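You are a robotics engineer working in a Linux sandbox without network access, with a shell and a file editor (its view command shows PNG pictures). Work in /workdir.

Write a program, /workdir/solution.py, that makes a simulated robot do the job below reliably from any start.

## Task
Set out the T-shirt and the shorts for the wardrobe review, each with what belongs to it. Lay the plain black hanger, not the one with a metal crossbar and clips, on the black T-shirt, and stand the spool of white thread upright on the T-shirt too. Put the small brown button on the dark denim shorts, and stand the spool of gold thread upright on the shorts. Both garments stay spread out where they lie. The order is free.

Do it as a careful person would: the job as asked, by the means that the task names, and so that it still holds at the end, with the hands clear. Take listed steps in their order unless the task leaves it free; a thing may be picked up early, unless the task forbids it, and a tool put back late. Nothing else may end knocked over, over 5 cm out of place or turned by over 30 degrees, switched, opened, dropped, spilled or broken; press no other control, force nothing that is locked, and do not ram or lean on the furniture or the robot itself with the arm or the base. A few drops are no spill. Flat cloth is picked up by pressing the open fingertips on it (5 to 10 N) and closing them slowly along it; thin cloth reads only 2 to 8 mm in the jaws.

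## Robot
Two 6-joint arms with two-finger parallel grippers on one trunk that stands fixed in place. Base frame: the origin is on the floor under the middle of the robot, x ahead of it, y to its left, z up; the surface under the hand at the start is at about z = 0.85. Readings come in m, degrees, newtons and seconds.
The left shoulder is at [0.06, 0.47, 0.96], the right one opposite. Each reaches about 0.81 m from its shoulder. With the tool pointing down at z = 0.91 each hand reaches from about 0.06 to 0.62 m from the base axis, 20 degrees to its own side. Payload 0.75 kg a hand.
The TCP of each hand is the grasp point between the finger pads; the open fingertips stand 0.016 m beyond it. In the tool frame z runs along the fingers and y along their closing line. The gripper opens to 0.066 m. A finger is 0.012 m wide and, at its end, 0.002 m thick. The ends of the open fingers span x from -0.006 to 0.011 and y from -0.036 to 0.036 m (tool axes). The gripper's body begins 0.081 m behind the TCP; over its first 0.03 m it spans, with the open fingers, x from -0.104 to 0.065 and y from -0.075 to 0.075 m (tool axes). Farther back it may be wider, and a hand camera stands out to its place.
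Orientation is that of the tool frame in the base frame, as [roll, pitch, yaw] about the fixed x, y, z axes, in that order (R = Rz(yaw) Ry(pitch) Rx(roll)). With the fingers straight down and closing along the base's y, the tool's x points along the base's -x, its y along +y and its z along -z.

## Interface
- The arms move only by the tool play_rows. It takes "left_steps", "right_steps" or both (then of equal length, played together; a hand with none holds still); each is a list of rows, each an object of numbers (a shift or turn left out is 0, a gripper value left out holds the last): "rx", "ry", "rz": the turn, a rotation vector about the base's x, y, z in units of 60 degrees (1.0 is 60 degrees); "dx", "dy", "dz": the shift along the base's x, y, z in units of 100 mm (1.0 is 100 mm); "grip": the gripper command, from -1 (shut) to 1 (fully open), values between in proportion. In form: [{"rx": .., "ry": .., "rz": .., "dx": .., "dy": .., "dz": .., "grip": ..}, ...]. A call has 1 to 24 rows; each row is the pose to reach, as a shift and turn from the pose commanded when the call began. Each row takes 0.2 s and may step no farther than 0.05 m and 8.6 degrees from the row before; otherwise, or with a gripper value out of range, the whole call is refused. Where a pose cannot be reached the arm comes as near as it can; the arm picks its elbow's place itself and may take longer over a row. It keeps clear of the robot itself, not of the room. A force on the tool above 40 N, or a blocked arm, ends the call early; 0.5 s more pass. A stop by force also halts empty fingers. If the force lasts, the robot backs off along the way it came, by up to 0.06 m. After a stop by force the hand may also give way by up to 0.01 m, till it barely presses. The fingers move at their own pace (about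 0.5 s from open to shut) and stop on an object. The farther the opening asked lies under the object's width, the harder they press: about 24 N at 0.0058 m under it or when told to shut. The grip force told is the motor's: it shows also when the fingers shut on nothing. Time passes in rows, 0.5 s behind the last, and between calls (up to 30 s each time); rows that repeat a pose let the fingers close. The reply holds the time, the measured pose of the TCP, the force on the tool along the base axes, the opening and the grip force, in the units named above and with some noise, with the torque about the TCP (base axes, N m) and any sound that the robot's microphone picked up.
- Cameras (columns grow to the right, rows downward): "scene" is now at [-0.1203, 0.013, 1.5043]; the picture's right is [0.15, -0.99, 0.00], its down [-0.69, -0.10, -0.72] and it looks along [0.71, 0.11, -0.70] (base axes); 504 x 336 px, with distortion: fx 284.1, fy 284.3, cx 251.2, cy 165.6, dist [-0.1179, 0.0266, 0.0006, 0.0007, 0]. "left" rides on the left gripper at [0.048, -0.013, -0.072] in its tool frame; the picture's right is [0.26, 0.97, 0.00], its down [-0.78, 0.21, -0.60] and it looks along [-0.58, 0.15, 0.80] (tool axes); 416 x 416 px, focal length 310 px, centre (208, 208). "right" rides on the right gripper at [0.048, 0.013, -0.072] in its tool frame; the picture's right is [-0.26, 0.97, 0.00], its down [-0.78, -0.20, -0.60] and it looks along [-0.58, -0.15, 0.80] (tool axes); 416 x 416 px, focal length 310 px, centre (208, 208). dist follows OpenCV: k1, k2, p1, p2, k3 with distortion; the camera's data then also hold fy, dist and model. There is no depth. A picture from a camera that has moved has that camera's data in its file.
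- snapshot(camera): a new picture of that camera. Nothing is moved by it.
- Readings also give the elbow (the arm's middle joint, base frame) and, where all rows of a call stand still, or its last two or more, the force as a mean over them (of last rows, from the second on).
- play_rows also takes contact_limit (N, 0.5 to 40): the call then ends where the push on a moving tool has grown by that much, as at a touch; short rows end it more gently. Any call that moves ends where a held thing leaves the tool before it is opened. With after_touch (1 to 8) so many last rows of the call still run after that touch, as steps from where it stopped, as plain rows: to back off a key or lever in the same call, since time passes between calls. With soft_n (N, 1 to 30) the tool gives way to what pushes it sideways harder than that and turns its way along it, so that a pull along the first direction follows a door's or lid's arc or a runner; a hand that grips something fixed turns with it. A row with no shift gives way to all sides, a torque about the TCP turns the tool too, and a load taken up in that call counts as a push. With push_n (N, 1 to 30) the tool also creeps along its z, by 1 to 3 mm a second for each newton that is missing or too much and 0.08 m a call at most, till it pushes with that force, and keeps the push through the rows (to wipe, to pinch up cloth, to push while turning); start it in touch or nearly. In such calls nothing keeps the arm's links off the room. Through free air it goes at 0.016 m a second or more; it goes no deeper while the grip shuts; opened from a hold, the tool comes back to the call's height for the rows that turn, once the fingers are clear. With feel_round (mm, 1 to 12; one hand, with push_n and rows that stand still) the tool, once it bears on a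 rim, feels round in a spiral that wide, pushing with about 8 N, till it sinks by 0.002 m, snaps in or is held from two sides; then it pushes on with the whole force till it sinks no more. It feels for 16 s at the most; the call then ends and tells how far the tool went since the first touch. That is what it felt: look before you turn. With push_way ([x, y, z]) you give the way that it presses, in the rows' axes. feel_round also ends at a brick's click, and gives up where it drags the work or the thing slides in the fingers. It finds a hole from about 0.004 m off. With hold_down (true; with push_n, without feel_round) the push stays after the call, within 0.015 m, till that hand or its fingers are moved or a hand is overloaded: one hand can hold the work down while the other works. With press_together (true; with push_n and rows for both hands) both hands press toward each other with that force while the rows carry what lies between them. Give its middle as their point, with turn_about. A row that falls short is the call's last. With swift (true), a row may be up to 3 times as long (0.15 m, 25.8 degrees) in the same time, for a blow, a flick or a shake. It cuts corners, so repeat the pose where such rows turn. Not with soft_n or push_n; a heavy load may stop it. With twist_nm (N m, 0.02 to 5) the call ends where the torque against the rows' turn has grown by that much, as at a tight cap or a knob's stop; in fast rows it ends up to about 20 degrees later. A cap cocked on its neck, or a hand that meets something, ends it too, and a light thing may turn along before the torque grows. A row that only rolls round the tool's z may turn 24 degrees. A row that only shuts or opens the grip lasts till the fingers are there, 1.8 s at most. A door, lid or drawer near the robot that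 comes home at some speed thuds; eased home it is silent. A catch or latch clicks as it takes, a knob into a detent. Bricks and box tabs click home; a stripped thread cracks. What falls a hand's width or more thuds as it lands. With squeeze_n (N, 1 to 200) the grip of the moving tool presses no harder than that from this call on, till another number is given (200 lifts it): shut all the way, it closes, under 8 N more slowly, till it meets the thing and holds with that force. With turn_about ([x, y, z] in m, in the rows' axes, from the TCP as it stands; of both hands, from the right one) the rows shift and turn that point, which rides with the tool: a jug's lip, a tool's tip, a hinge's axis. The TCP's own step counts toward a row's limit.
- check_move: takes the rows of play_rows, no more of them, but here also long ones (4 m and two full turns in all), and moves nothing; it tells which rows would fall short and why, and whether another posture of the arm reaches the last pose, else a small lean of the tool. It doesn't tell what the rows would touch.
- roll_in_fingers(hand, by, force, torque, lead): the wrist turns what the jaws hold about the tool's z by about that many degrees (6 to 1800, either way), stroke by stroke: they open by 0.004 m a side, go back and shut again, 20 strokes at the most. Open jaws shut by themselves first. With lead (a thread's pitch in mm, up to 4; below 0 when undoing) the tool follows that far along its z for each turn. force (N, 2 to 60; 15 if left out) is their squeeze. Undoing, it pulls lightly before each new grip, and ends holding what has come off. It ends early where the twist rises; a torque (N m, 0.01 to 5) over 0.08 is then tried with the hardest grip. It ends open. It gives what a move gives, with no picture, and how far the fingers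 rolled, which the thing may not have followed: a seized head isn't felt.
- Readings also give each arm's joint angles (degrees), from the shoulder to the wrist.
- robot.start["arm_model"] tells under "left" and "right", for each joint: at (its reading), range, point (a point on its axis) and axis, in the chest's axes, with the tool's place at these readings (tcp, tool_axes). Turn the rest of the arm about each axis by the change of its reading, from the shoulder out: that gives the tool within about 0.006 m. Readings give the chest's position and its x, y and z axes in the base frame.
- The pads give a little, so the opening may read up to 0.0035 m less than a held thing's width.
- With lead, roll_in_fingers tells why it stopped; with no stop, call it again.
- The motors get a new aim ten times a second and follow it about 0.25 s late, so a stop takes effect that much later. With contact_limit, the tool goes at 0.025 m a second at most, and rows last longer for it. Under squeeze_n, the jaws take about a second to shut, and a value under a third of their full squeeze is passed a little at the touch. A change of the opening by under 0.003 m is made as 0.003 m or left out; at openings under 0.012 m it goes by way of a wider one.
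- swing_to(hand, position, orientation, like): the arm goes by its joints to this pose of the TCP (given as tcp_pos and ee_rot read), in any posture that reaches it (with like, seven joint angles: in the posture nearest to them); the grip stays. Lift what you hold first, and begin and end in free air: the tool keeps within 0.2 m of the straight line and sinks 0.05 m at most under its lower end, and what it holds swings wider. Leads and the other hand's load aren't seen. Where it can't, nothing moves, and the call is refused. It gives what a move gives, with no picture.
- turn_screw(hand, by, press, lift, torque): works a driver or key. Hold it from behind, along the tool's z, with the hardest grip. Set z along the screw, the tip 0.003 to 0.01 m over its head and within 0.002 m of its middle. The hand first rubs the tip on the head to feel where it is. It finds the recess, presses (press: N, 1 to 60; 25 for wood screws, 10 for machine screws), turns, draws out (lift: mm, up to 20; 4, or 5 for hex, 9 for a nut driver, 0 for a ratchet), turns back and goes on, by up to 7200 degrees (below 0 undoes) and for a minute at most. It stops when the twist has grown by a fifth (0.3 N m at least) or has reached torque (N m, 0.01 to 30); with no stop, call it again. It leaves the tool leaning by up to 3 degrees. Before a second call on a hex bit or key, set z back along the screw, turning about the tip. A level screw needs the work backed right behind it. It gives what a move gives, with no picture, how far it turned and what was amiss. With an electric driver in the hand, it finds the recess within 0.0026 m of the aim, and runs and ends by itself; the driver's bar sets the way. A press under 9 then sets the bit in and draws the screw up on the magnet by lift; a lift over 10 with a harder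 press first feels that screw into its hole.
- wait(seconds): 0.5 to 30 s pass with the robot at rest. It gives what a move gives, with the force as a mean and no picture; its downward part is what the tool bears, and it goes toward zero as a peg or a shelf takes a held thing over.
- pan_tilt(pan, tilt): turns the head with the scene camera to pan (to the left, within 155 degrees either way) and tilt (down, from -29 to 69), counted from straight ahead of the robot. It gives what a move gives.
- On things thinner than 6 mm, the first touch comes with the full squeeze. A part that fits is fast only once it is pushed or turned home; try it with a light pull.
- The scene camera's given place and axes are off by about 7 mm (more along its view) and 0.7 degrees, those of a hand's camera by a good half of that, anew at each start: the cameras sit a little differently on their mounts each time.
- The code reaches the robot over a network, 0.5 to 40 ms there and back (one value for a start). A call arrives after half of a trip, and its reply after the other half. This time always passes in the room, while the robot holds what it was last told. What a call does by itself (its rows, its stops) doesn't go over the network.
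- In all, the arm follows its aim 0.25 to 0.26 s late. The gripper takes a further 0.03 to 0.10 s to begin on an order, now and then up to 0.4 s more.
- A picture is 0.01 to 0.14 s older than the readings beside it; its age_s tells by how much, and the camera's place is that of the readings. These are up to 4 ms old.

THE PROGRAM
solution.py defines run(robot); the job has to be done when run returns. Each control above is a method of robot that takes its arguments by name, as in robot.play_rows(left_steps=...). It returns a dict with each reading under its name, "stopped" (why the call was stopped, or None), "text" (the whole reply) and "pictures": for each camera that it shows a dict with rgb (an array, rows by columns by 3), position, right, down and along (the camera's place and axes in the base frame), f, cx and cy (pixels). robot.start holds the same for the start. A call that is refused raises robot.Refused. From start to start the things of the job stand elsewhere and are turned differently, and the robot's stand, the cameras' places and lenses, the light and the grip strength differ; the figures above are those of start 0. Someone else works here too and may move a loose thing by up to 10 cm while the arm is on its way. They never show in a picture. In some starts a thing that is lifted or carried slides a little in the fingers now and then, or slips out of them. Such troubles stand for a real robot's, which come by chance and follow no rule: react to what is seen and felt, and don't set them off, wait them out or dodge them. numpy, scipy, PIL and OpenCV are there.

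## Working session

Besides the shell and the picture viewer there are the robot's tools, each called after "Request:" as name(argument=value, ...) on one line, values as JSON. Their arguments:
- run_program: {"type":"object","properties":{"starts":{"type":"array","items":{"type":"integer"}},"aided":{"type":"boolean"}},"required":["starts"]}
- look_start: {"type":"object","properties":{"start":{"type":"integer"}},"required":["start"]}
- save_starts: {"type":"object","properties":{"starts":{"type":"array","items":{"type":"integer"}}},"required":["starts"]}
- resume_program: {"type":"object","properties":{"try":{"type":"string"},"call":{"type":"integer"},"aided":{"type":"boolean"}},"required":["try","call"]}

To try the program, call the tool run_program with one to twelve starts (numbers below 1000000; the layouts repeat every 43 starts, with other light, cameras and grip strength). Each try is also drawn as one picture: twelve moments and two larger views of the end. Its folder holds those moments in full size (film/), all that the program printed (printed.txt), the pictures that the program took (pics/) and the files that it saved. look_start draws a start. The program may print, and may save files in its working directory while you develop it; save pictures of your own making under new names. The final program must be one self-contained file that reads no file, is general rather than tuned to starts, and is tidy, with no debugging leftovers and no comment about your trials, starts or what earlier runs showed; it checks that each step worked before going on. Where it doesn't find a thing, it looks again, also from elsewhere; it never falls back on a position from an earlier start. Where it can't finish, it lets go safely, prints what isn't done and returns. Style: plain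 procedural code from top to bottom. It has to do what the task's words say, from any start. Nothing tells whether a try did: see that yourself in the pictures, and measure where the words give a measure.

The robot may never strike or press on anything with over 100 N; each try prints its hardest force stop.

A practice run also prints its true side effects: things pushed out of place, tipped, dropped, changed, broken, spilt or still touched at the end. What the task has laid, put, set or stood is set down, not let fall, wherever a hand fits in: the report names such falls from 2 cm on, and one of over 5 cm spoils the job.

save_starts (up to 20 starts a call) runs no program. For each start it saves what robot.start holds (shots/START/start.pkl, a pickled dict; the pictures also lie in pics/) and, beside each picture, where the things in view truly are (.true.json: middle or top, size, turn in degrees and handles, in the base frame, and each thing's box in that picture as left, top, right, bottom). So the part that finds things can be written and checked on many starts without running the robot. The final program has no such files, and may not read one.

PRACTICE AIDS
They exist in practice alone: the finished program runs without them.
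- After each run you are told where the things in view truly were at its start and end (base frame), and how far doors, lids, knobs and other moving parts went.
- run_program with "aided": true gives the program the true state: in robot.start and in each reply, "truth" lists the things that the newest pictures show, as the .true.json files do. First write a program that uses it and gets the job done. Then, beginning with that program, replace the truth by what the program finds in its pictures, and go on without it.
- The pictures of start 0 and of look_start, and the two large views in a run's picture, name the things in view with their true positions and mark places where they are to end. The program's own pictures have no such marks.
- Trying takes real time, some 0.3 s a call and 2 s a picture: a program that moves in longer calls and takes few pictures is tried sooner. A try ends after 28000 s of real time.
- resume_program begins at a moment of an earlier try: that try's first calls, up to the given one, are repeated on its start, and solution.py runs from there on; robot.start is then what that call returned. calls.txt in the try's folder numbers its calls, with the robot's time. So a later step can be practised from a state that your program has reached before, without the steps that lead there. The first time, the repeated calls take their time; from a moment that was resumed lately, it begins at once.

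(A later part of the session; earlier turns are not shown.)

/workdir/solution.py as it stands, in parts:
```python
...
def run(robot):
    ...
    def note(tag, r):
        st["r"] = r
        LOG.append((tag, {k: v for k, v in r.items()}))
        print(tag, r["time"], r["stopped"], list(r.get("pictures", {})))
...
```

Request:
run_program(starts=[0], aided=true)

```text
start 0: the program crashed; ended at 10 s after 4 calls; force stops 0; side effects: none; picture: runs/003_start0/film.png
truly, at the start (base frame, m): T-shirt hanger middle [0.466, -0.01, 0.854], turned -90.0 degrees; black T-shirt middle [0.548, -0.47, 0.852], its own corners (two of the hem, then the upper outer ends) [[0.26, -0.235, 0.852], [0.26, -0.705, 0.852], [0.728, -0.78, 0.851], [0.728, -0.161, 0.851]], the middle of its top edge [0.812, -0.47, 0.852], 100% lying open; thread spool middle [0.661, -0.1, 0.871], turned -115.0 degrees; button middle [0.398, 0.468, 0.852], turned -8.0 degrees; denim shorts middle [0.649, 0.35, 0.853], its own corners (two of the hem, then the upper outer ends) [[0.463, 0.613, 0.852], [0.463, 0.087, 0.852], [0.837, 0.151, 0.855], [0.837, 0.548, 0.859]], the middle of its top edge [0.837, 0.35, 0.852], 100% lying open; gold topstitching thread middle [0.414, 0.403, 0.871], turned -113.0 degrees
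truly, at the end (base frame, m): T-shirt hanger middle [0.466, -0.01, 0.854], turned -90.0 degrees; black T-shirt middle [0.548, -0.47, 0.852], its own corners (two of the hem, then the upper outer ends) [[0.26, -0.235, 0.852], [0.26, -0.705, 0.852], [0.728, -0.78, 0.851], [0.728, -0.161, 0.851]], the middle of its top edge [0.812, -0.47, 0.852], 100% lying open; thread spool middle [0.661, -0.1, 0.871], turned -115.0 degrees; button middle [0.398, 0.468, 0.852], turned -8.0 degrees; denim shorts middle [0.649, 0.35, 0.853], its own corners (two of the hem, then the upper outer ends) [[0.463, 0.613, 0.852], [0.463, 0.087, 0.852], [0.837, 0.151, 0.855], [0.837, 0.548, 0.859]], the middle of its top edge [0.837, 0.35, 0.852], 100% lying open; gold topstitching thread middle [0.414, 0.403, 0.871], turned -113.0 degrees
lack T-shirt', 'thread spool', 'button', 'denim shorts', 'gold topstitching thread']
parkL 3.9 None []
   err [-1.8 -3.2  1.9] [-0.4 -0.7 -0.1] [-6.7, -11.6, -11.0] [-53.2, -9.0, 0.0, 92.0, 0.8, 96.8, -3.3] 1.26
time: 3.9
left_tcp_pos: [0.2482, 0.7168, 1.1019]
left_ee_rot: [-179.2, 0.2, -130.1]
left_contact_force: [-6.7, -11.6, -11.0]
left_mean force: [-6.82, -10.42, -10.56]
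left_moment: [0.39, -0.16, 0.05]
left_width: 0.066
left_grasp_force: 0.1
left_joint angles: [-53.2, -9.0, 0.0, 92.0, 0.8, 96.8, -3.3]
left_elbow: [0.067, 0.4801, 1.266]
right_tcp_pos: [0.2879, -0.0375, 1.0424]
right_ee_rot: [-179.4, -0.2, -180.0]
right_contact_force: [-2.4, -4.6, -3.7]
right_mean force: [-2.64, -5.34, -3.23]
right_moment: [0.19, 0.02, 0.06]
right_width: 0.066
right_grasp_force: 0.1
right_joint angles: [62.3, 28.3, 0.0, 52.9, -0.1, 99.5, 62.2]
right_elbow: [0.1511, -0.2981, 1.196]
left joints allow a turn about the tool's z of: [170.0, -170.0]
chest position: [0.0, 0.0001, 0.9599]
chest axes: [[1.0, 0.0, 0.0], [0.0, 1.0, 0.0], [0.0, 0.0, 1.0]]
head pan, tilt: [8.5, 44.3]
parkR 9.3 None []
   err [-3.4  1.2  8.2] [ 0.5 -1.1  0.1] [-6.2, 12.8, -10.2] [-59.6, 1.0, 0.0, 79.7, 1.2, 99.3, -4.5] 1.64
pt 10.4 None []
time: 10.4
left_tcp_pos: [0.2486, 0.7174, 1.103]
left_ee_rot: [-179.2, 0.3, -130.1]
left_contact_force: [-4.1, -7.0, -5.5]
left_moment: [0.25, -0.12, 0.0]
left_width: 0.066
left_grasp_force: 0.1
left_joint angles: [-53.2, -8.9, 0.0, 91.8, 0.8, 96.9, -3.3]
left_elbow: [0.0681, 0.48, 1.266]
right_tcp_pos: [0.2466, -0.7789, 1.1084]
right_ee_rot: [178.8, 0.2, 125.1]
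right_contact_force: [-5.5, 12.5, -8.8]
right_moment: [-0.38, -0.14, -0.08]
right_width: 0.066
right_grasp_force: 0.0
right_joint angles: [-59.6, 1.0, 0.0, 79.6, 1.2, 99.3, -4.5]
right_elbow: [0.093, -0.526, 1.2588]
chest position: [0.0, 0.0001, 0.9599]
chest axes: [[1.0, 0.0, 0.0], [0.0, 1.0, 0.0], [0.0, 0.0, 1.0]]
head pan, tilt: [0.0, 45.0]
Traceback (most recent call last):
  File "solution.py", line 43, in run
    r = robot.snapshot(camera="scene"); note("scene0", r); print(r["text"])
                                        ~~~~^^^^^^^^^^^^^
  File "solution.py", line 19, in note
    print(tag, r["time"], r["stopped"], list(r.get("pictures", {})))
               ~^^^^^^^^
KeyError: 'time'
```

```bash
cd /workdir; python3 - <<'EOF'
s=open('solution.py').read()
s=s.replace('''        st["r"] = r
''','''        if "time" in r: st["r"] = r
''').replace('r["time"], r["stopped"]','r.get("time"), r.get("stopped")').replace('LOG.append((tag, {k: v for k, v in r.items()}))','LOG.append((tag, {**st["r"], **r}))')
open('solution.py','w').write(s)
EOF
ls -R runs/003_start0
```

```text
runs/003_start0:
calls.txt
film
film.png
pics
printed.txt
solution.py

runs/003_start0/film:
00_0s.png
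01_0s.png
02_9s.png
03_9s.png
04_9s.png
05_9s.png
06_10s.png
07_10s.png
08_10s.png
09_10s.png
10_10s.png
11_10s.png

runs/003_start0/pics:
000_left.json
000_left.png
000_right.json
000_right.png
000_scene.json
000_scene.png
005_scene.json
005_scene.png
```

Request:
run_program(starts=[0], aided=true)

```text
start 0: the program ran to its end; ended at 31 s after 25 calls; force stops 0; side effects: none; picture: runs/004_start0/film.png
truly, at the start (base frame, m): T-shirt hanger middle [0.466, -0.01, 0.854], turned -90.0 degrees; black T-shirt middle [0.548, -0.47, 0.852], its own corners (two of the hem, then the upper outer ends) [[0.26, -0.235, 0.852], [0.26, -0.705, 0.852], [0.728, -0.78, 0.851], [0.728, -0.161, 0.851]], the middle of its top edge [0.812, -0.47, 0.852], 100% lying open; thread spool middle [0.661, -0.1, 0.871], turned -115.0 degrees; button middle [0.398, 0.468, 0.852], turned -8.0 degrees; denim shorts middle [0.649, 0.35, 0.853], its own corners (two of the hem, then the upper outer ends) [[0.463, 0.613, 0.852], [0.463, 0.087, 0.852], [0.837, 0.151, 0.855], [0.837, 0.548, 0.859]], the middle of its top edge [0.837, 0.35, 0.852], 100% lying open; gold topstitching thread middle [0.414, 0.403, 0.871], turned -113.0 degrees
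truly, at the end (base frame, m): T-shirt hanger middle [0.466, -0.01, 0.854], turned -90.0 degrees; black T-shirt middle [0.548, -0.47, 0.852], its own corners (two of the hem, then the upper outer ends) [[0.26, -0.235, 0.852], [0.26, -0.705, 0.852], [0.728, -0.78, 0.851], [0.728, -0.161, 0.851]], the middle of its top edge [0.812, -0.47, 0.852], 100% lying open; thread spool middle [0.661, -0.1, 0.871], turned -115.0 degrees; button middle [0.398, 0.468, 0.852], turned -8.0 degrees; denim shorts middle [0.649, 0.35, 0.853], its own corners (two of the hem, then the upper outer ends) [[0.463, 0.613, 0.852], [0.463, 0.087, 0.852], [0.837, 0.151, 0.855], [0.837, 0.548, 0.859]], the middle of its top edge [0.837, 0.35, 0.852], 100% lying open; gold topstitching thread middle [0.414, 0.403, 0.871], turned -113.0 degrees
bout the tool's z of: [170.0, -170.0]
chest position: [0.0, 0.0001, 0.9599]
chest axes: [[1.0, 0.0, 0.0], [0.0, 1.0, 0.0], [0.0, 0.0, 1.0]]
head pan, tilt: [8.5, 44.3]
parkR 9.3 None []
   err [-2.2  2.   7.9] [ 0.9 -0.8  0.2] [-6.1, 12.5, -9.6] [-59.3, 1.3, 0.0, 79.4, 1.2, 99.8, -4.4] 1.95
pt 10.4 None []
time: 10.4
left_tcp_pos: [0.2487, 0.7171, 1.1029]
left_ee_rot: [-179.3, 0.3, -129.8]
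left_contact_force: [-4.1, -6.4, -4.4]
left_moment: [0.06, -0.1, -0.02]
left_width: 0.066
left_grasp_force: 0.1
left_joint angles: [-53.1, -8.9, 0.0, 91.8, 0.7, 96.9, -2.9]
left_elbow: [0.067, 0.4801, 1.266]
right_tcp_pos: [0.2477, -0.7783, 1.108]
right_ee_rot: [178.8, -0.3, 125.2]
right_contact_force: [-5.6, 12.7, -8.7]
right_moment: [-0.22, -0.26, -0.05]
right_width: 0.066
right_grasp_force: 0.0
right_joint angles: [-59.4, 1.3, 0.0, 79.3, 1.2, 99.8, -4.4]
right_elbow: [0.094, -0.527, 1.2588]
chest position: [0.0, 0.0001, 0.9599]
chest axes: [[1.0, 0.0, 0.0], [0.0, 1.0, 0.0], [0.0, 0.0, 1.0]]
head pan, tilt: [0.1, 45.0]
scene0 None None ['scene']
taken
pt 11.8 None []
scene None None ['scene']
pt 13.4 None []
scene None None ['scene']
b 16.2 None []
   err [-6.3  3.1 -2.8] [0.  0.6 0. ] [-13.8, 1.3, -3.9] [-0.2, -3.6, 0.0, 105.9, 0.0, 78.3, -0.2] 0.78
b2 17.4 None []
   err [1.7 0.9 0.8] [-0.  -0.2 -0.2] [-13.6, 0.8, -5.5] [0.2, -2.8, 0.0, 104.3, 0.0, 78.3, -0.1] 0.29
snapL None None ['left']
b 18.9 None []
   err [ 5.5 -1.8  5.7] [-0.  -0.8 -0.1] [2.5, -0.3, 6.8] [0.6, 1.3, 0.0, 112.5, 0.0, 65.4, 0.4] 0.42
b2 20.1 None []
   err [-0.2  0.4 -1.2] [ 0.2 -0.1 -0.1] [1.2, -1.7, 5.4] [0.4, 1.3, 0.0, 113.9, -0.2, 64.7, 0.3] 0.47
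snapL None None ['left']
b 21.3 None []
   err [1.4 1.2 1.5] [-0.2  0.3  0.3] [2.8, -0.2, 7.9] [0.0, 4.2, 0.0, 116.1, 0.2, 60.0, 0.2] 0.3
b2 22.4 None []
   err [-0.3  1.8 -2.2] [-0.   0.1  0.1] [6.0, 0.4, 4.9] [0.0, 4.3, 0.0, 116.9, 0.0, 59.0, 0.1] 0.27
snapL None None ['left']
half 23.6 None []
   err [-0.2 -0.5 -2.6] [-0.1  0.2  0. ] [1.4, 1.0, -0.3] [0.3, 4.3, 0.0, 116.9, 0.1, 59.0, 0.3] 0.33
snapL None None ['left']
shut 24.8 None []
   err [-1.6 -1.3 -2.3] [0.1 0.5 0.1] [1.4, 0.7, -2.6] [0.6, 4.3, 0.0, 116.9, -0.1, 59.3, 0.7] 0.29
snapL None None ['left']
r 29.1 None []
   err [ 1.  -0.2 -3.4] [-0.   0.2 -0.4] [-10.7, -7.8, -2.6] [29.2, -1.4, 0.0, 99.4, 0.5, 52.3, -0.7] 1.14
r 31.3 None []
   err [-2.6 -3.3 -1.9] [-0.3  0.3  0.2] [-9.8, -6.6, 2.0] [30.0, 27.8, 0.0, 83.6, 5.0, 19.1, -6.4] 0.55
snapR None None ['right']
scene None None ['scene']
```

```bash
cd /workdir; ls runs/004_start0 runs/004_start0/pics; cat > mont.py <<'EOF'
import sys,cv2,numpy as np,os
def mont(files,out,cols=3,scale=1.0):
    ims=[cv2.imread(f) for f in files]
    ims=[cv2.resize(i,None,fx=scale,fy=scale,interpolation=cv2.INTER_CUBIC if scale>1 else cv2.INTER_AREA) for i in ims]
    H=max(i.shape[0] for i in ims);W=max(i.shape[1] for i in ims)
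    rows=(len(ims)+cols-1)//cols
    m=np.zeros((rows*H,cols*W,3),np.uint8)
    for k,(i,f) in enumerate(zip(ims,files)):
        cv2.putText(i,os.path.basename(f)[:-4],(3,14),0,0.5,(0,0,255),1)
        m[k//cols*H:k//cols*H+i.shape[0],k%cols*W:k%cols*W+i.shape[1]]=i
    cv2.imwrite(out,m)
if __name__=="__main__":
    mont(sys.argv[4:],sys.argv[1],int(sys.argv[2]),float(sys.argv[3]))
EOF
python3 mont.py tmp/a.png 2 1.5 $(ls runs/004_start0/pics/*scene.png | tail -n 4); python3 mont.py tmp/b.png 3 1.2 $(ls runs/004_start0/pics/*{left,right}.png | grep -v 000_)
```

```text
runs/004_start0:
calls.txt
film
film.png
log.pkl
pics
printed.txt
solution.py

runs/004_start0/pics:
000_left.json
000_left.png
000_right.json
000_right.png
000_scene.json
000_scene.png
005_scene.json
005_scene.png
007_scene.json
007_scene.png
009_scene.json
009_scene.png
012_left.json
012_left.png
016_left.json
016_left.png
019_left.json
019_left.png
021_left.json
021_left.png
024_left.json
024_left.png
028_right.json
028_right.png
029_scene.json
029_scene.png
```

View /workdir/tmp/a.png

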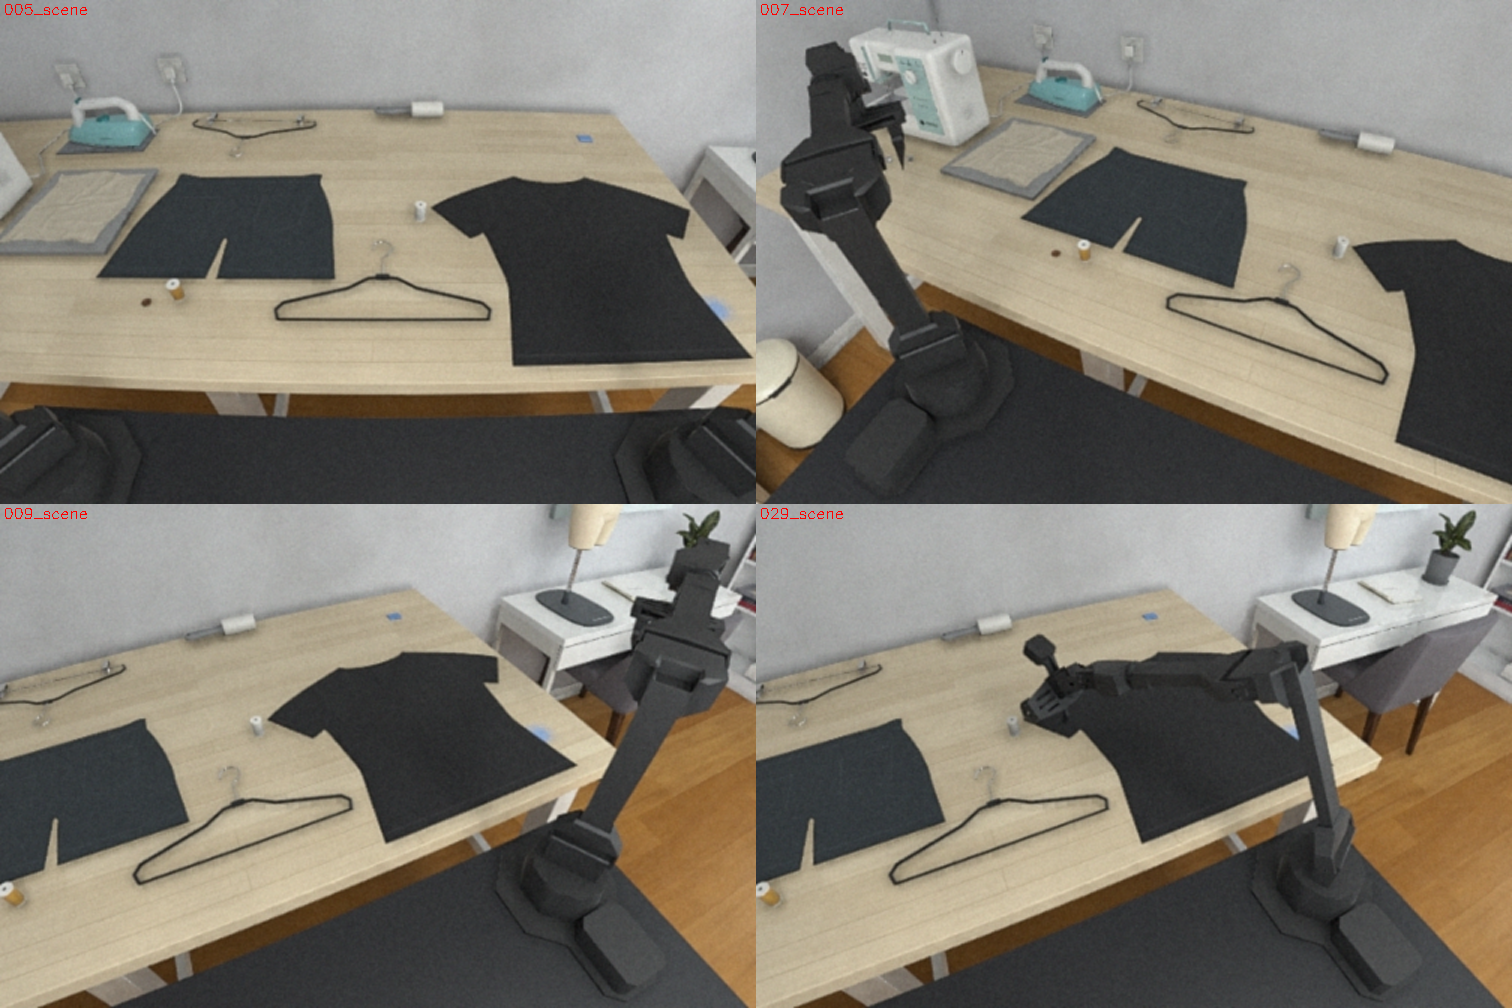

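View /workdir/tmp/b.png

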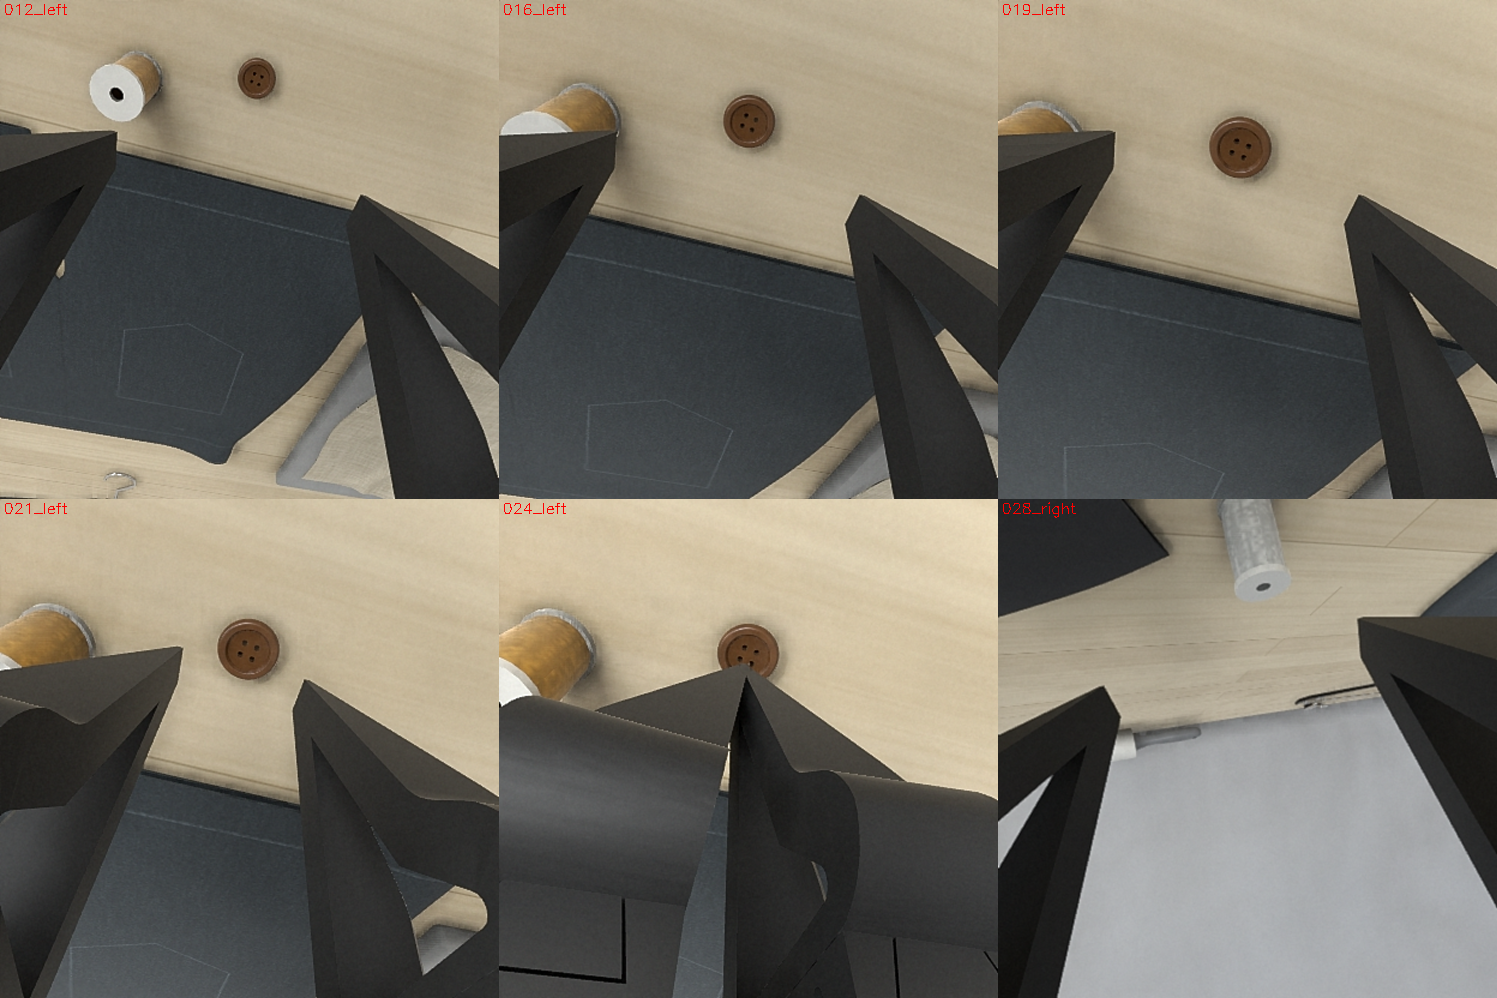

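View /workdir/runs/004_start0/film.png

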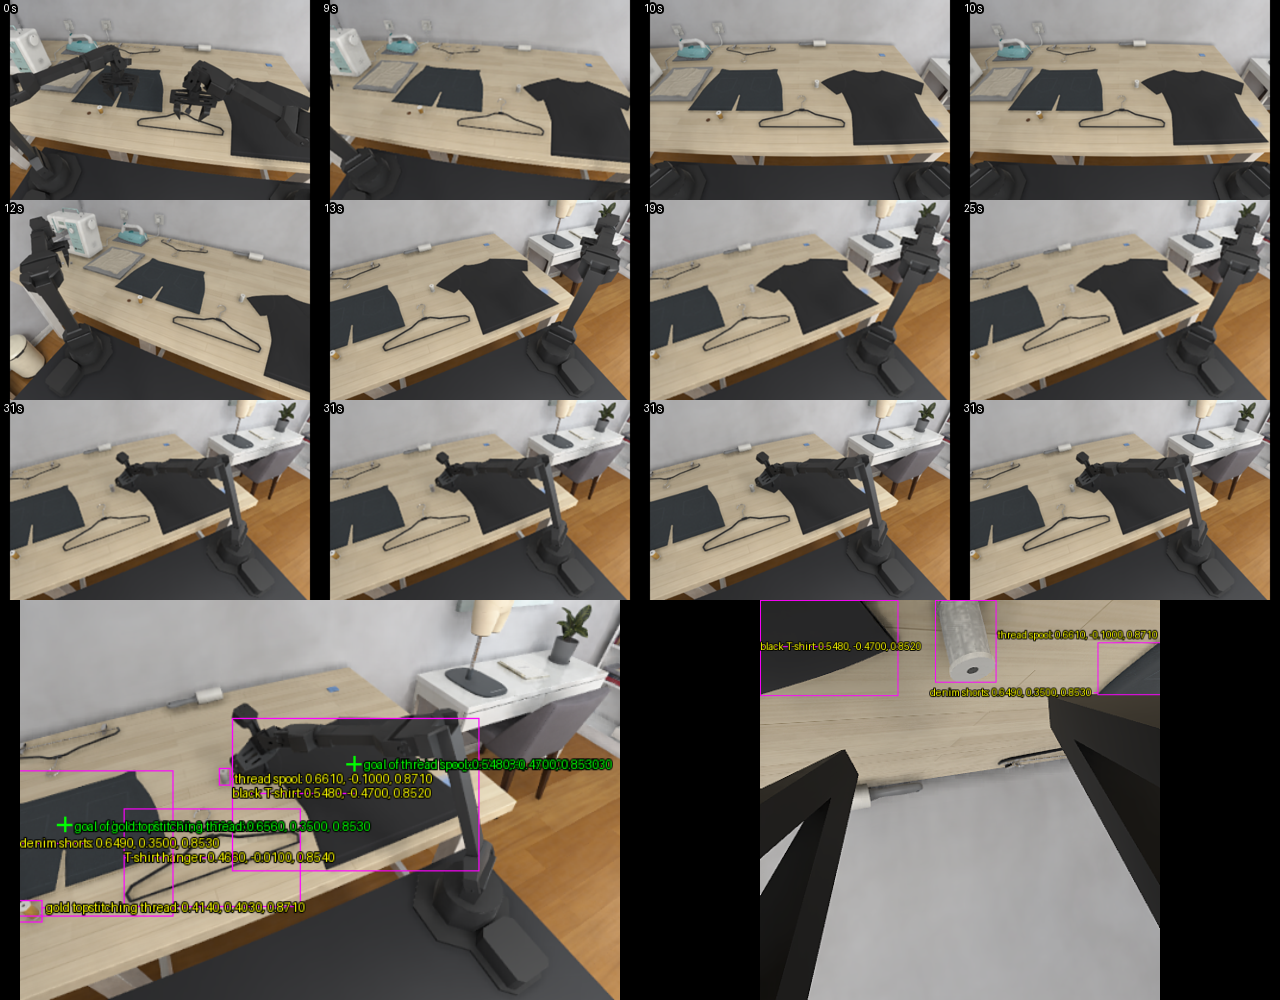

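```bash
cd /workdir; cat > an1.py <<'EOF'
import pickle,numpy as np,cv2
from scipy.spatial.transform import Rotation as Rot
L=pickle.load(open('runs/004_start0/log.pkl','rb'))
def proj(p,X):
    d=np.atleast_2d(X)-p['position']; z=d@p['along']
    return np.c_[p['cx']+p['f']*(d@p['right'])/z,p['cy']+p['f']*(d@p['down'])/z],z
for tag,r in L:
    if tag=='snapL':
        p=r['pictures']['left']; im=p['rgb'].astype(float)
        m=((im[...,0]>1.5*im[...,1])&(im[...,0]>40)&(im[...,0]<150)).astype(np.uint8)
        n,lab,st,c=cv2.connectedComponentsWithStats(m); k=1+np.argmax(st[1:,4])
        cn=max(cv2.findContours((lab==k).astype(np.uint8),0,1)[0],key=len)
        e=cv2.fitEllipse(cn)
        uv,z=proj(p,[0.398,0.468,0.853])
        R=Rot.from_euler('xyz',r['left_ee_rot'],degrees=True)
        print(np.round(e[0],1),np.round(e[1],1),uv.round(1),z,(310*0.022/z).round(1), R.inv().apply(p['position']-r['left_tcp_pos']).round(4), r['left_width'])
        print([t['name'] for t in r['truth']])
    if tag=='snapR':
        p=r['pictures']['right']
        print(proj(p,[[0.661,-0.1,0.892],[0.661,-0.1,0.85]]), r['truth'])
print(L[-1][1].keys())
EOF
python3 an1.py
```

```text
[212.5  64.3] [18.  21.3] [[208.1  66.4]] [0.20667468] [33.] [ 0.0484 -0.0133 -0.0724] 0.066
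['T-shirt hanger', 'black T-shirt', 'thread spool', 'button', 'denim shorts', 'gold topstitching thread']
[206.  101.6] [26.4 29.5] [[207.4 105.8]] [0.1501289] [45.4] [ 0.0482 -0.0132 -0.0722] 0.066
['T-shirt hanger', 'black T-shirt', 'thread spool', 'button', 'denim shorts', 'gold topstitching thread', 'linen square', 'felt pressing board']
[200.3 123.2] [32.  35.1] [[204.3 130.8]] [0.12516002] [54.5] [ 0.048  -0.0132 -0.0722] 0.066
['T-shirt hanger', 'black T-shirt', 'thread spool', 'button', 'denim shorts', 'gold topstitching thread', 'felt pressing board']
[203.4 125.2] [29.4 32.6] [[209.5 132.8]] [0.12570144] [54.3] [ 0.0485 -0.013  -0.0726] 0.033
['T-shirt hanger', 'black T-shirt', 'thread spool', 'button', 'denim shorts', 'gold topstitching thread', 'felt pressing board']
[201.6 125.2] [19.4 27.5] [[210.5 136.7]] [0.12634676] [54.] [ 0.0482 -0.0132 -0.072 ] 0.0
['T-shirt hanger', 'black T-shirt', 'thread spool', 'button', 'denim shorts', 'gold topstitching thread']
(array([[229.09402473,  89.01729004],
       [214.39946667,  18.99215439]]), array([0.17264705, 0.17598185])) [{'name': 'T-shirt hanger', 'centre': [0.466, -0.01, 0.854], 'size': [0.427, 0.008, 0.223], 'yaw': -90.0, 'tilt': 90, 'foot_top_z': [0.85, 0.858]}, {'name': 'black T-shirt', 'centre': [0.548, -0.47, 0.852], 'corners': [[0.699, -0.812, 0.852], [0.699, -0.128, 0.852], [0.26, -0.235, 0.852], [0.26, -0.705, 0.852]], 'top_z': 0.855, 'own_corners': [[0.26, -0.235, 0.852], [0.26, -0.705, 0.852], [0.728, -0.78, 0.851], [0.728, -0.161, 0.851]], 'lies_open': 1.0, 'neck': [0.812, -0.47, 0.852]}, {'name': 'thread spool', 'centre': [0.661, -0.1, 0.871], 'size': [0.026, 0.026, 0.042], 'yaw': -115.0, 'tilt': 0, 'foot_top_z': [0.85, 0.892]}, {'name': 'button', 'centre': [0.398, 0.468, 0.852], 'size': [0.022, 0.021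, 0.004], 'yaw': -8.0, 'tilt': 0, 'foot_top_z': [0.85, 0.854]}, {'name': 'denim shorts', 'centre': [0.649, 0.35, 0.853], 'corners': [[0.837, 0.151, 0.855], [0.837, 0.548, 0.859], [0.463, 0.613, 0.852], [0.463, 0.087, 0.852]], 'top_z': 0.866, 'own_corners': [[0.463, 0.613, 0.852], [0.463, 0.087, 0.852], [0.837, 0.151, 0.855], [0.837, 0.548, 0.859]], 'lies_open': 1.0, 'neck': [0.837, 0.35, 0.852]}, {'name': 'gold topstitching thread', 'centre': [0.414, 0.403, 0.871], 'size': [0.026, 0.026, 0.042], 'yaw': -113.0, 'tilt': 0, 'foot_top_z': [0.85, 0.892]}]
dict_keys(['stopped', 'text', 'time', 'left_tcp_pos', 'left_ee_rot', 'left_contact_force', 'left_mean force', 'left_moment', 'left_width', 'left_grasp_force', 'left_joint angles', 'left_elbow', 'right_tcp_pos', 'right_ee_rot', 'right_contact_force', 'right_mean force', 'right_moment', 'right_width', 'right_grasp_force', 'right_joint angles', 'right_elbow', "right joints allow a turn about the tool's z of", 'chest position', 'chest axes', 'head pan, tilt', 'truth', 'pictures', 'taken'])
```

```bash
cd /workdir; python3 - <<'EOF'
import pickle,numpy as np,cv2
from scipy.spatial.transform import Rotation as Rot
for h in ('left','right'):
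    ims=[]
    for i in range(12):
        s=pickle.load(open(f'shots/{i}/start.pkl','rb'))
        p=s['pictures'][h]
        R=Rot.from_euler('xyz',s[h+'_ee_rot'],degrees=True)
        im=p['rgb'].copy()
        im=(255*(im/255.)**0.7).astype(np.uint8)
        P=np.array([[x,y,0.016] for x in(-.006,.006) for y in(-.033,.033)])
        d=R.apply(P)+s[h+'_tcp_pos']-p['position']; z=d@p['along']
        uv=np.c_[p['cx']+p['f']*(d@p['right'])/z,p['cy']+p['f']*(d@p['down'])/z]
        for u in uv: cv2.circle(im,tuple(np.round(u).astype(int)),2,(255,0,0),-1)
        if i==0: print(h,R.inv().apply(p['position']-s[h+'_tcp_pos']),R.inv().apply([p['right'],p['down'],p['along']]),uv)
        ims.append(im[50:260])
    m=np.vstack([np.hstack(ims[r*4:r*4+4]) for r in range(3)])
    cv2.imwrite(f'tmp/{h}.png',m[:,:,::-1])
cv2.imwrite('tmp/a.png',np.vstack([cv2.imread('tmp/left.png'),cv2.imread('tmp/right.png')]))
EOF
```

```text
left [ 0.04857924 -0.01308191 -0.07195569] [[ 2.56445324e-01  9.66582168e-01 -6.61923429e-04]
 [-7.75288945e-01  2.05435668e-01 -5.97307441e-01]
 [-5.77128831e-01  1.53701933e-01  8.02083012e-01]] [[103.79020247 163.21588018]
 [294.519527   205.8572748 ]
 [106.30316799 128.54895023]
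 [309.70722086 177.52067851]]
right [ 0.04888051  0.01213962 -0.07267617] [[-0.25494991  0.96693982 -0.00126044]
 [-0.77527131 -0.20526763 -0.59745075]
 [-0.57789819 -0.15141083  0.80191463]] [[123.93225356 204.70518004]
 [313.80688931 162.27777183]
 [109.03350989 176.43512534]
 [311.50189529 127.78844441]]
```

View /workdir/tmp/a.png

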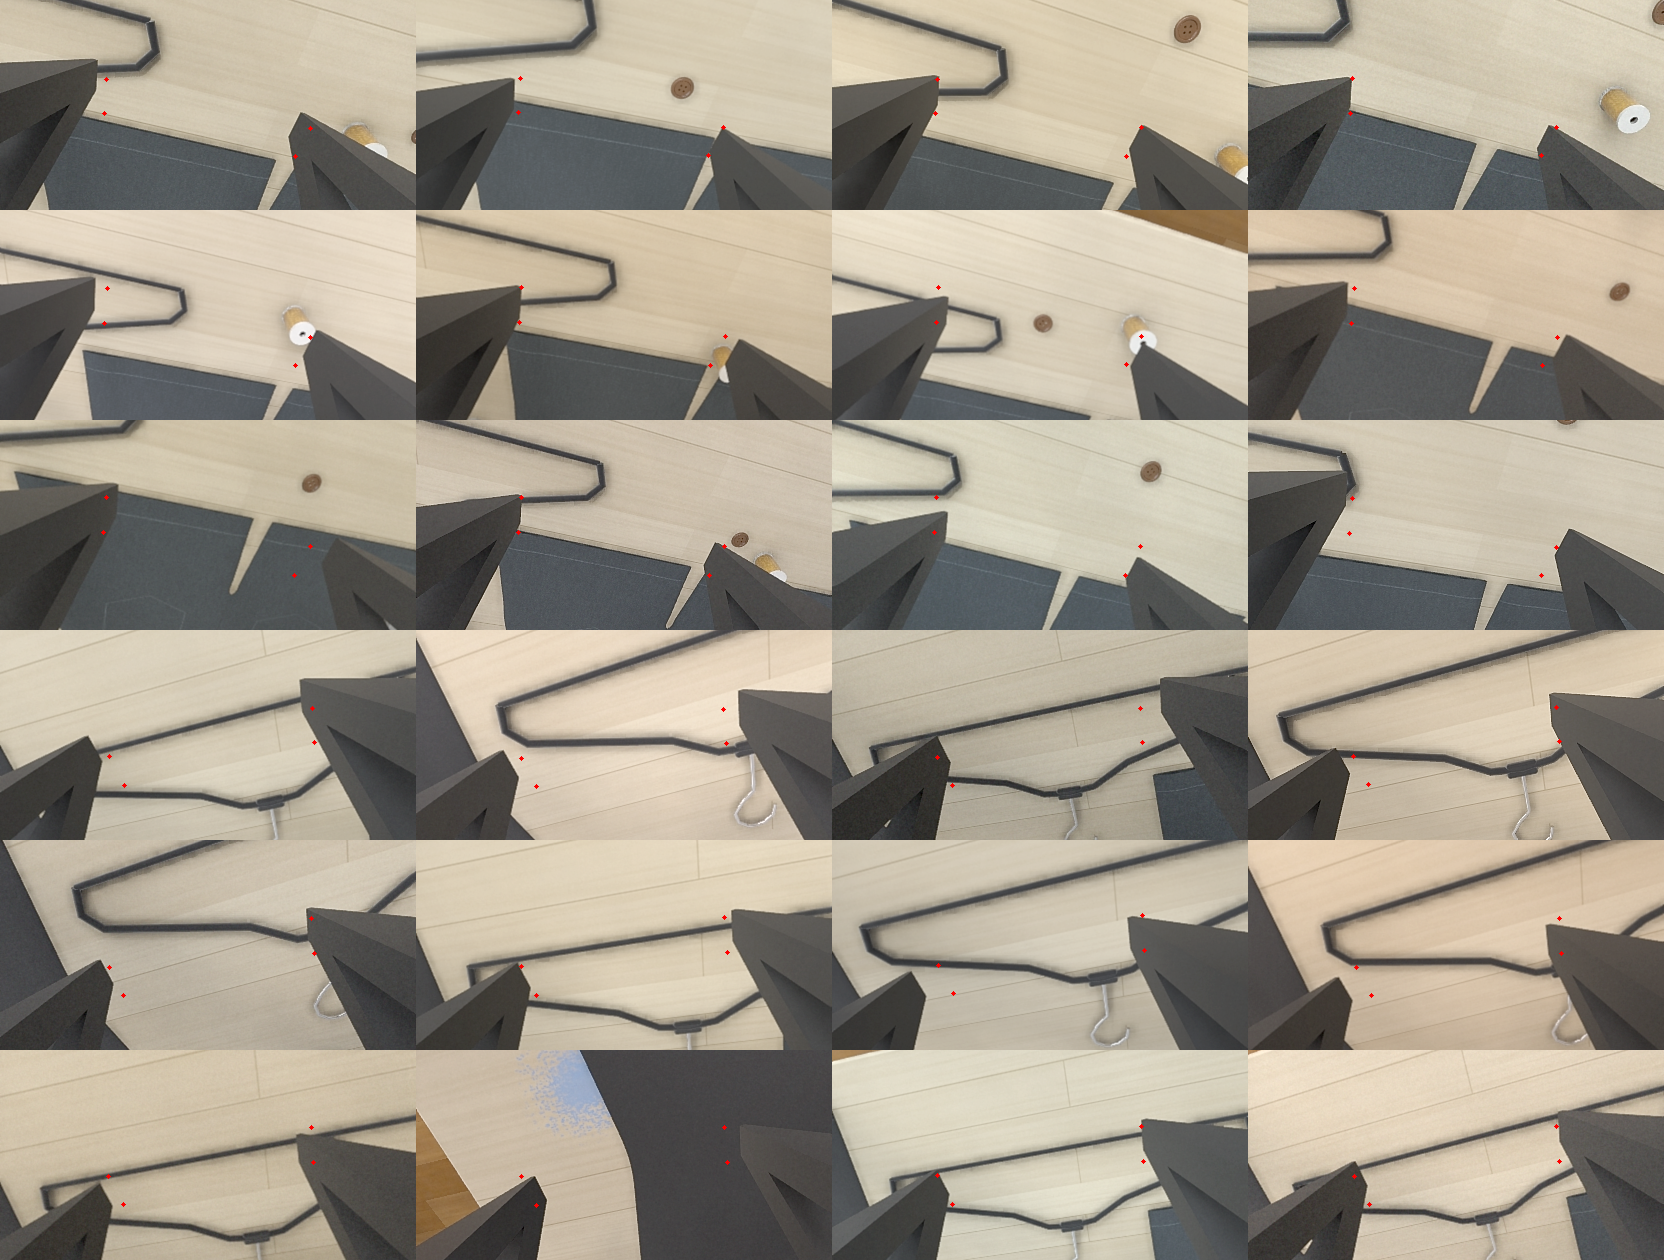

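```bash
cd /workdir; cat > an2.py <<'EOF'
import pickle,numpy as np,cv2
L=pickle.load(open('runs/004_start0/log.pkl','rb'))
def proj(p,X):
    d=X-p['position']; z=d@p['along']
    x=(d@p['right'])/z; y=(d@p['down'])/z
    if 'dist' in p:
        k1,k2,p1,p2,k3=p['dist']; r2=x*x+y*y; g=1+k1*r2+k2*r2**2+k3*r2**3
        x,y=x*g+2*p1*x*y+p2*(r2+2*x*x),y*g+p1*(r2+2*y*y)+2*p2*x*y
    return p['cx']+p['f']*x,p['cy']+p.get('fy',p['f'])*y
res=0.0015
xs=np.arange(1.3,0.1,-res); ys=np.arange(1.0,-1.05,-res)
G=np.stack(np.broadcast_arrays(xs[:,None],ys[None,:],0.853),-1)
p=[r['pictures']['scene'] for t,r in L if t=='scene0'][0]
u,v=proj(p,G)
im=cv2.remap(p['rgb'],u.astype('f4'),v.astype('f4'),cv2.INTER_CUBIC)
for x in np.arange(0.2,1.3,0.1):
    r=int((1.3-x)/res); cv2.line(im,(0,r),(20,r),(255,0,0)); cv2.putText(im,f'{x:.1f}',(22,r),0,0.4,(255,0,0))
for y in np.arange(-1,1,0.1):
    c=int((1.0-y)/res); cv2.line(im,(c,0),(c,20),(255,0,0)); cv2.putText(im,f'{y:.1f}',(c,32),0,0.4,(255,0,0))
for t in L[0][1]['truth']:
    for q in t.get('own_corners',[])+[t['centre']]:
        cv2.circle(im,(int((1-q[1])/res),int((1.3-q[0])/res)),3,(0,255,0),-1)
cv2.imwrite('tmp/a.png',im[:,:,::-1])
EOF
python3 an2.py
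```

```text
(no output)
```

View /workdir/tmp/a.png

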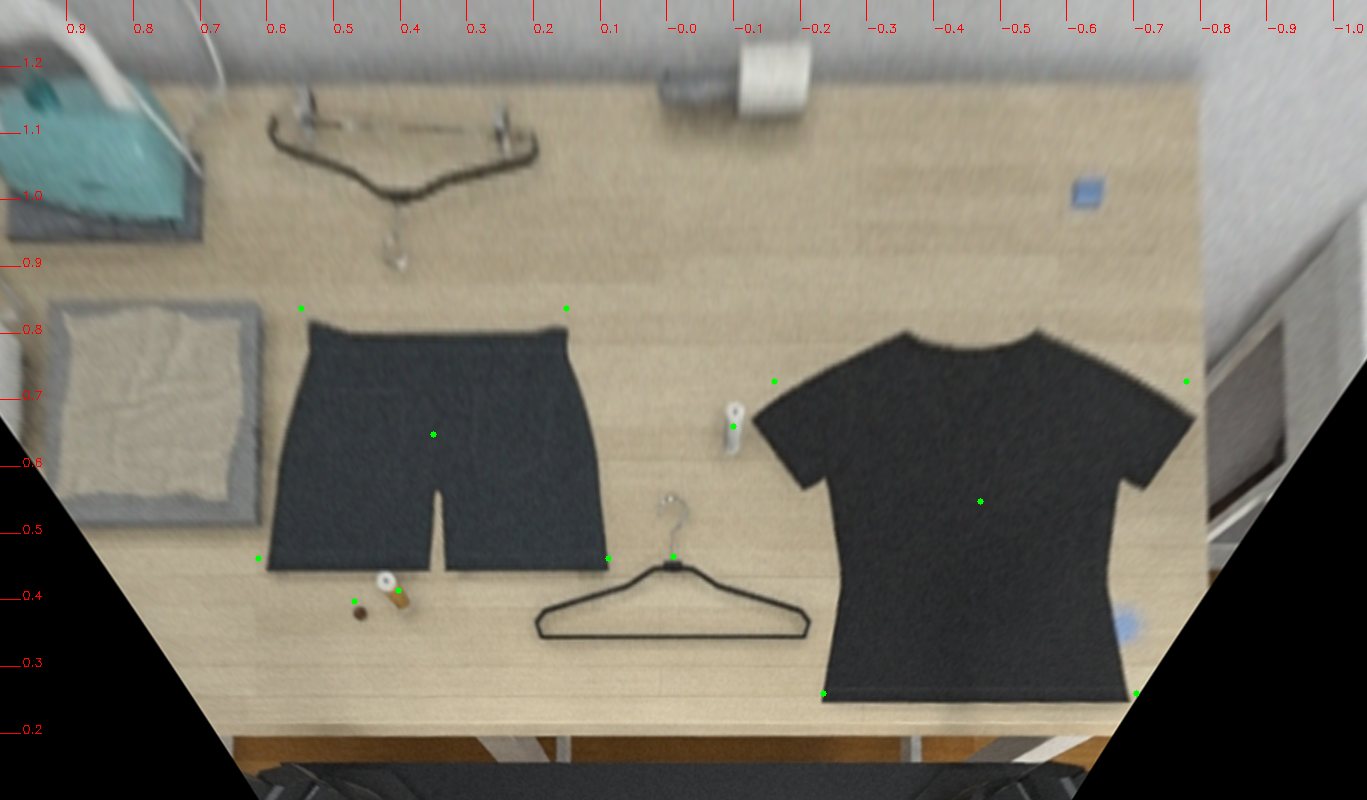

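```bash
cd /workdir; cat > solution.py <<'EOF'
import pickle, time
import numpy as np
from scipy.spatial.transform import Rotation as Rot

SH = {"left": np.array([0.06, 0.47, 0.96]), "right": np.array([0.06, -0.47, 0.96])}
LOG = []

def pose(r, h):
    return np.array(r[h + "_tcp_pos"]), Rot.from_euler("xyz", r[h + "_ee_rot"], degrees=True)

def ori(head, tilt, roll=0):
    return Rot.from_euler("z", head, degrees=True) * Rot.from_euler("y", -tilt, degrees=True) * Rot.from_euler("y", 180, degrees=True) * Rot.from_euler("z", roll, degrees=True)

def heading(h, p):
    d = np.array(p) - SH[h]
    return np.degrees(np.arctan2(d[1], d[0]))

def run(robot):
    st = {"r": robot.start}
    def note(tag, r):
        if "time" in r: st["r"] = r
        LOG.append((tag, {**st["r"], **r}))
    note("start", robot.start)
    def rel(h, d, w=(0, 0, 0), grip=None, step=0.035, hold=2, tag="", **kw):
        d, w = np.array(d, float), np.array(w, float)
        n = int(min(24 - hold, max(1, np.ceil(max(np.linalg.norm(d) / step, np.linalg.norm(w) / 7)))))
        rows = []
        for i in list(range(1, n + 1)) + [n] * hold:
            s = i / n
            row = dict(zip(("dx", "dy", "dz", "rx", "ry", "rz"), map(float, np.r_[d * s * 10, w * s / 60])))
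            if grip is not None: row["grip"] = grip
            rows.append(row)
        r = robot.play_rows(**{h + "_steps": rows}, **kw)
        note(tag, r)
        return r
    def go(h, p, R, it=1, **kw):
        for _ in range(it):
            p0, R0 = pose(st["r"], h)
            r = rel(h, np.array(p) - p0, (R * R0.inv()).as_rotvec(degrees=True), **kw)
        p1, R1 = pose(r, h)
        print("   err", np.round((p1 - p) * 1000, 1), np.round((R1 * R.inv()).as_rotvec(degrees=True), 1), r[h + "_joint angles"], r["stopped"])
        return r
    def snap(c, tag):
        note(tag, robot.snapshot(camera=c))
    def show(h, tag=""):
        r = st["r"]
        print(tag, r[h + "_tcp_pos"], r[h + "_ee_rot"], r.get(h + "_mean force"), r[h + "_contact_force"], r[h + "_width"], r["stopped"])
    truth = {t["name"]: np.array(t["centre"]) for t in robot.start["truth"]}
    go("left", [0.25, 0.72, 1.10], ori(50, 0))
    go("right", [0.25, -0.78, 1.10], ori(-55, 0))
    note("pt", robot.pan_tilt(pan=-8, tilt=48))
    snap("scene", "survey")
    b = truth["button"]; g = truth["gold topstitching thread"]; w = truth["thread spool"]; hg = truth["T-shirt hanger"]
    for name, p, zs in (("gold", g, (0.13, 0.06)), ("button", b, (0.13, 0.07))):
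        for z in zs:
            go("left", p + [0, 0, z], ori(heading("left", p), 0), it=2)
            snap("left", name)
    # contact test on free table
    q = np.array([0.3, 0.1, 0.88]) if min(np.linalg.norm((b - [0.3, 0.1, 0])[:2]), np.linalg.norm((g - [0.3, 0.1, 0])[:2])) > 0.09 else np.array([0.3, 0.58, 0.88])
    go("left", q + [0, 0, 0.08], ori(heading("left", q), 0), grip=0.1)
    go("left", q, ori(heading("left", q), 0), it=2)
    for i in range(14):
        rel("left", [0, 0, -0.002]); show("left", f"step{i}")
    go("left", q + [0, 0, 0.02], ori(heading("left", q), 0))
    go("left", q, ori(heading("left", q), 0))
    r = rel("left", [0, 0, -0.03], step=0.003, contact_limit=4); show("left", "limit")
    go("left", q + [0, 0, 0.02], ori(heading("left", q), 0))
    go("left", q, ori(heading("left", q), 0))
    r = rel("left", [0, 0, 0], hold=10, push_n=3); show("left", "push"); print(r["text"][:600])
    go("left", q + [0, 0, 0.15], ori(heading("left", q), 0), grip=1)
    go("left", [0.25, 0.72, 1.10], ori(50, 0))
    bar = np.array([0.358, hg[1], 0.854])
    for z in (0.2, 0.06):
        R = ori(90, 10)
        go("right", bar + [0, 0, 0.02] - R.apply([0, 0, z]), R, it=2)
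        snap("right", "hanger")
    dist = np.linalg.norm((w - SH["right"])[:2])
    tilt = next((t for t in range(0, 60, 5) if np.hypot(dist - 0.2 * np.sin(np.radians(t)), 0.2 * np.cos(np.radians(t)) - 0.08) < 0.595), 60)
    print("tilt", tilt, dist)
    R = ori(heading("right", w), tilt)
    for z in (0.16, 0.07):
        go("right", w + [0, 0, 0.015] - R.apply([0, 0, z]), R, it=2)
        snap("right", "white")
    pickle.dump(LOG, open("log.pkl", "wb"))
EOF
```

```text
(no output)
```

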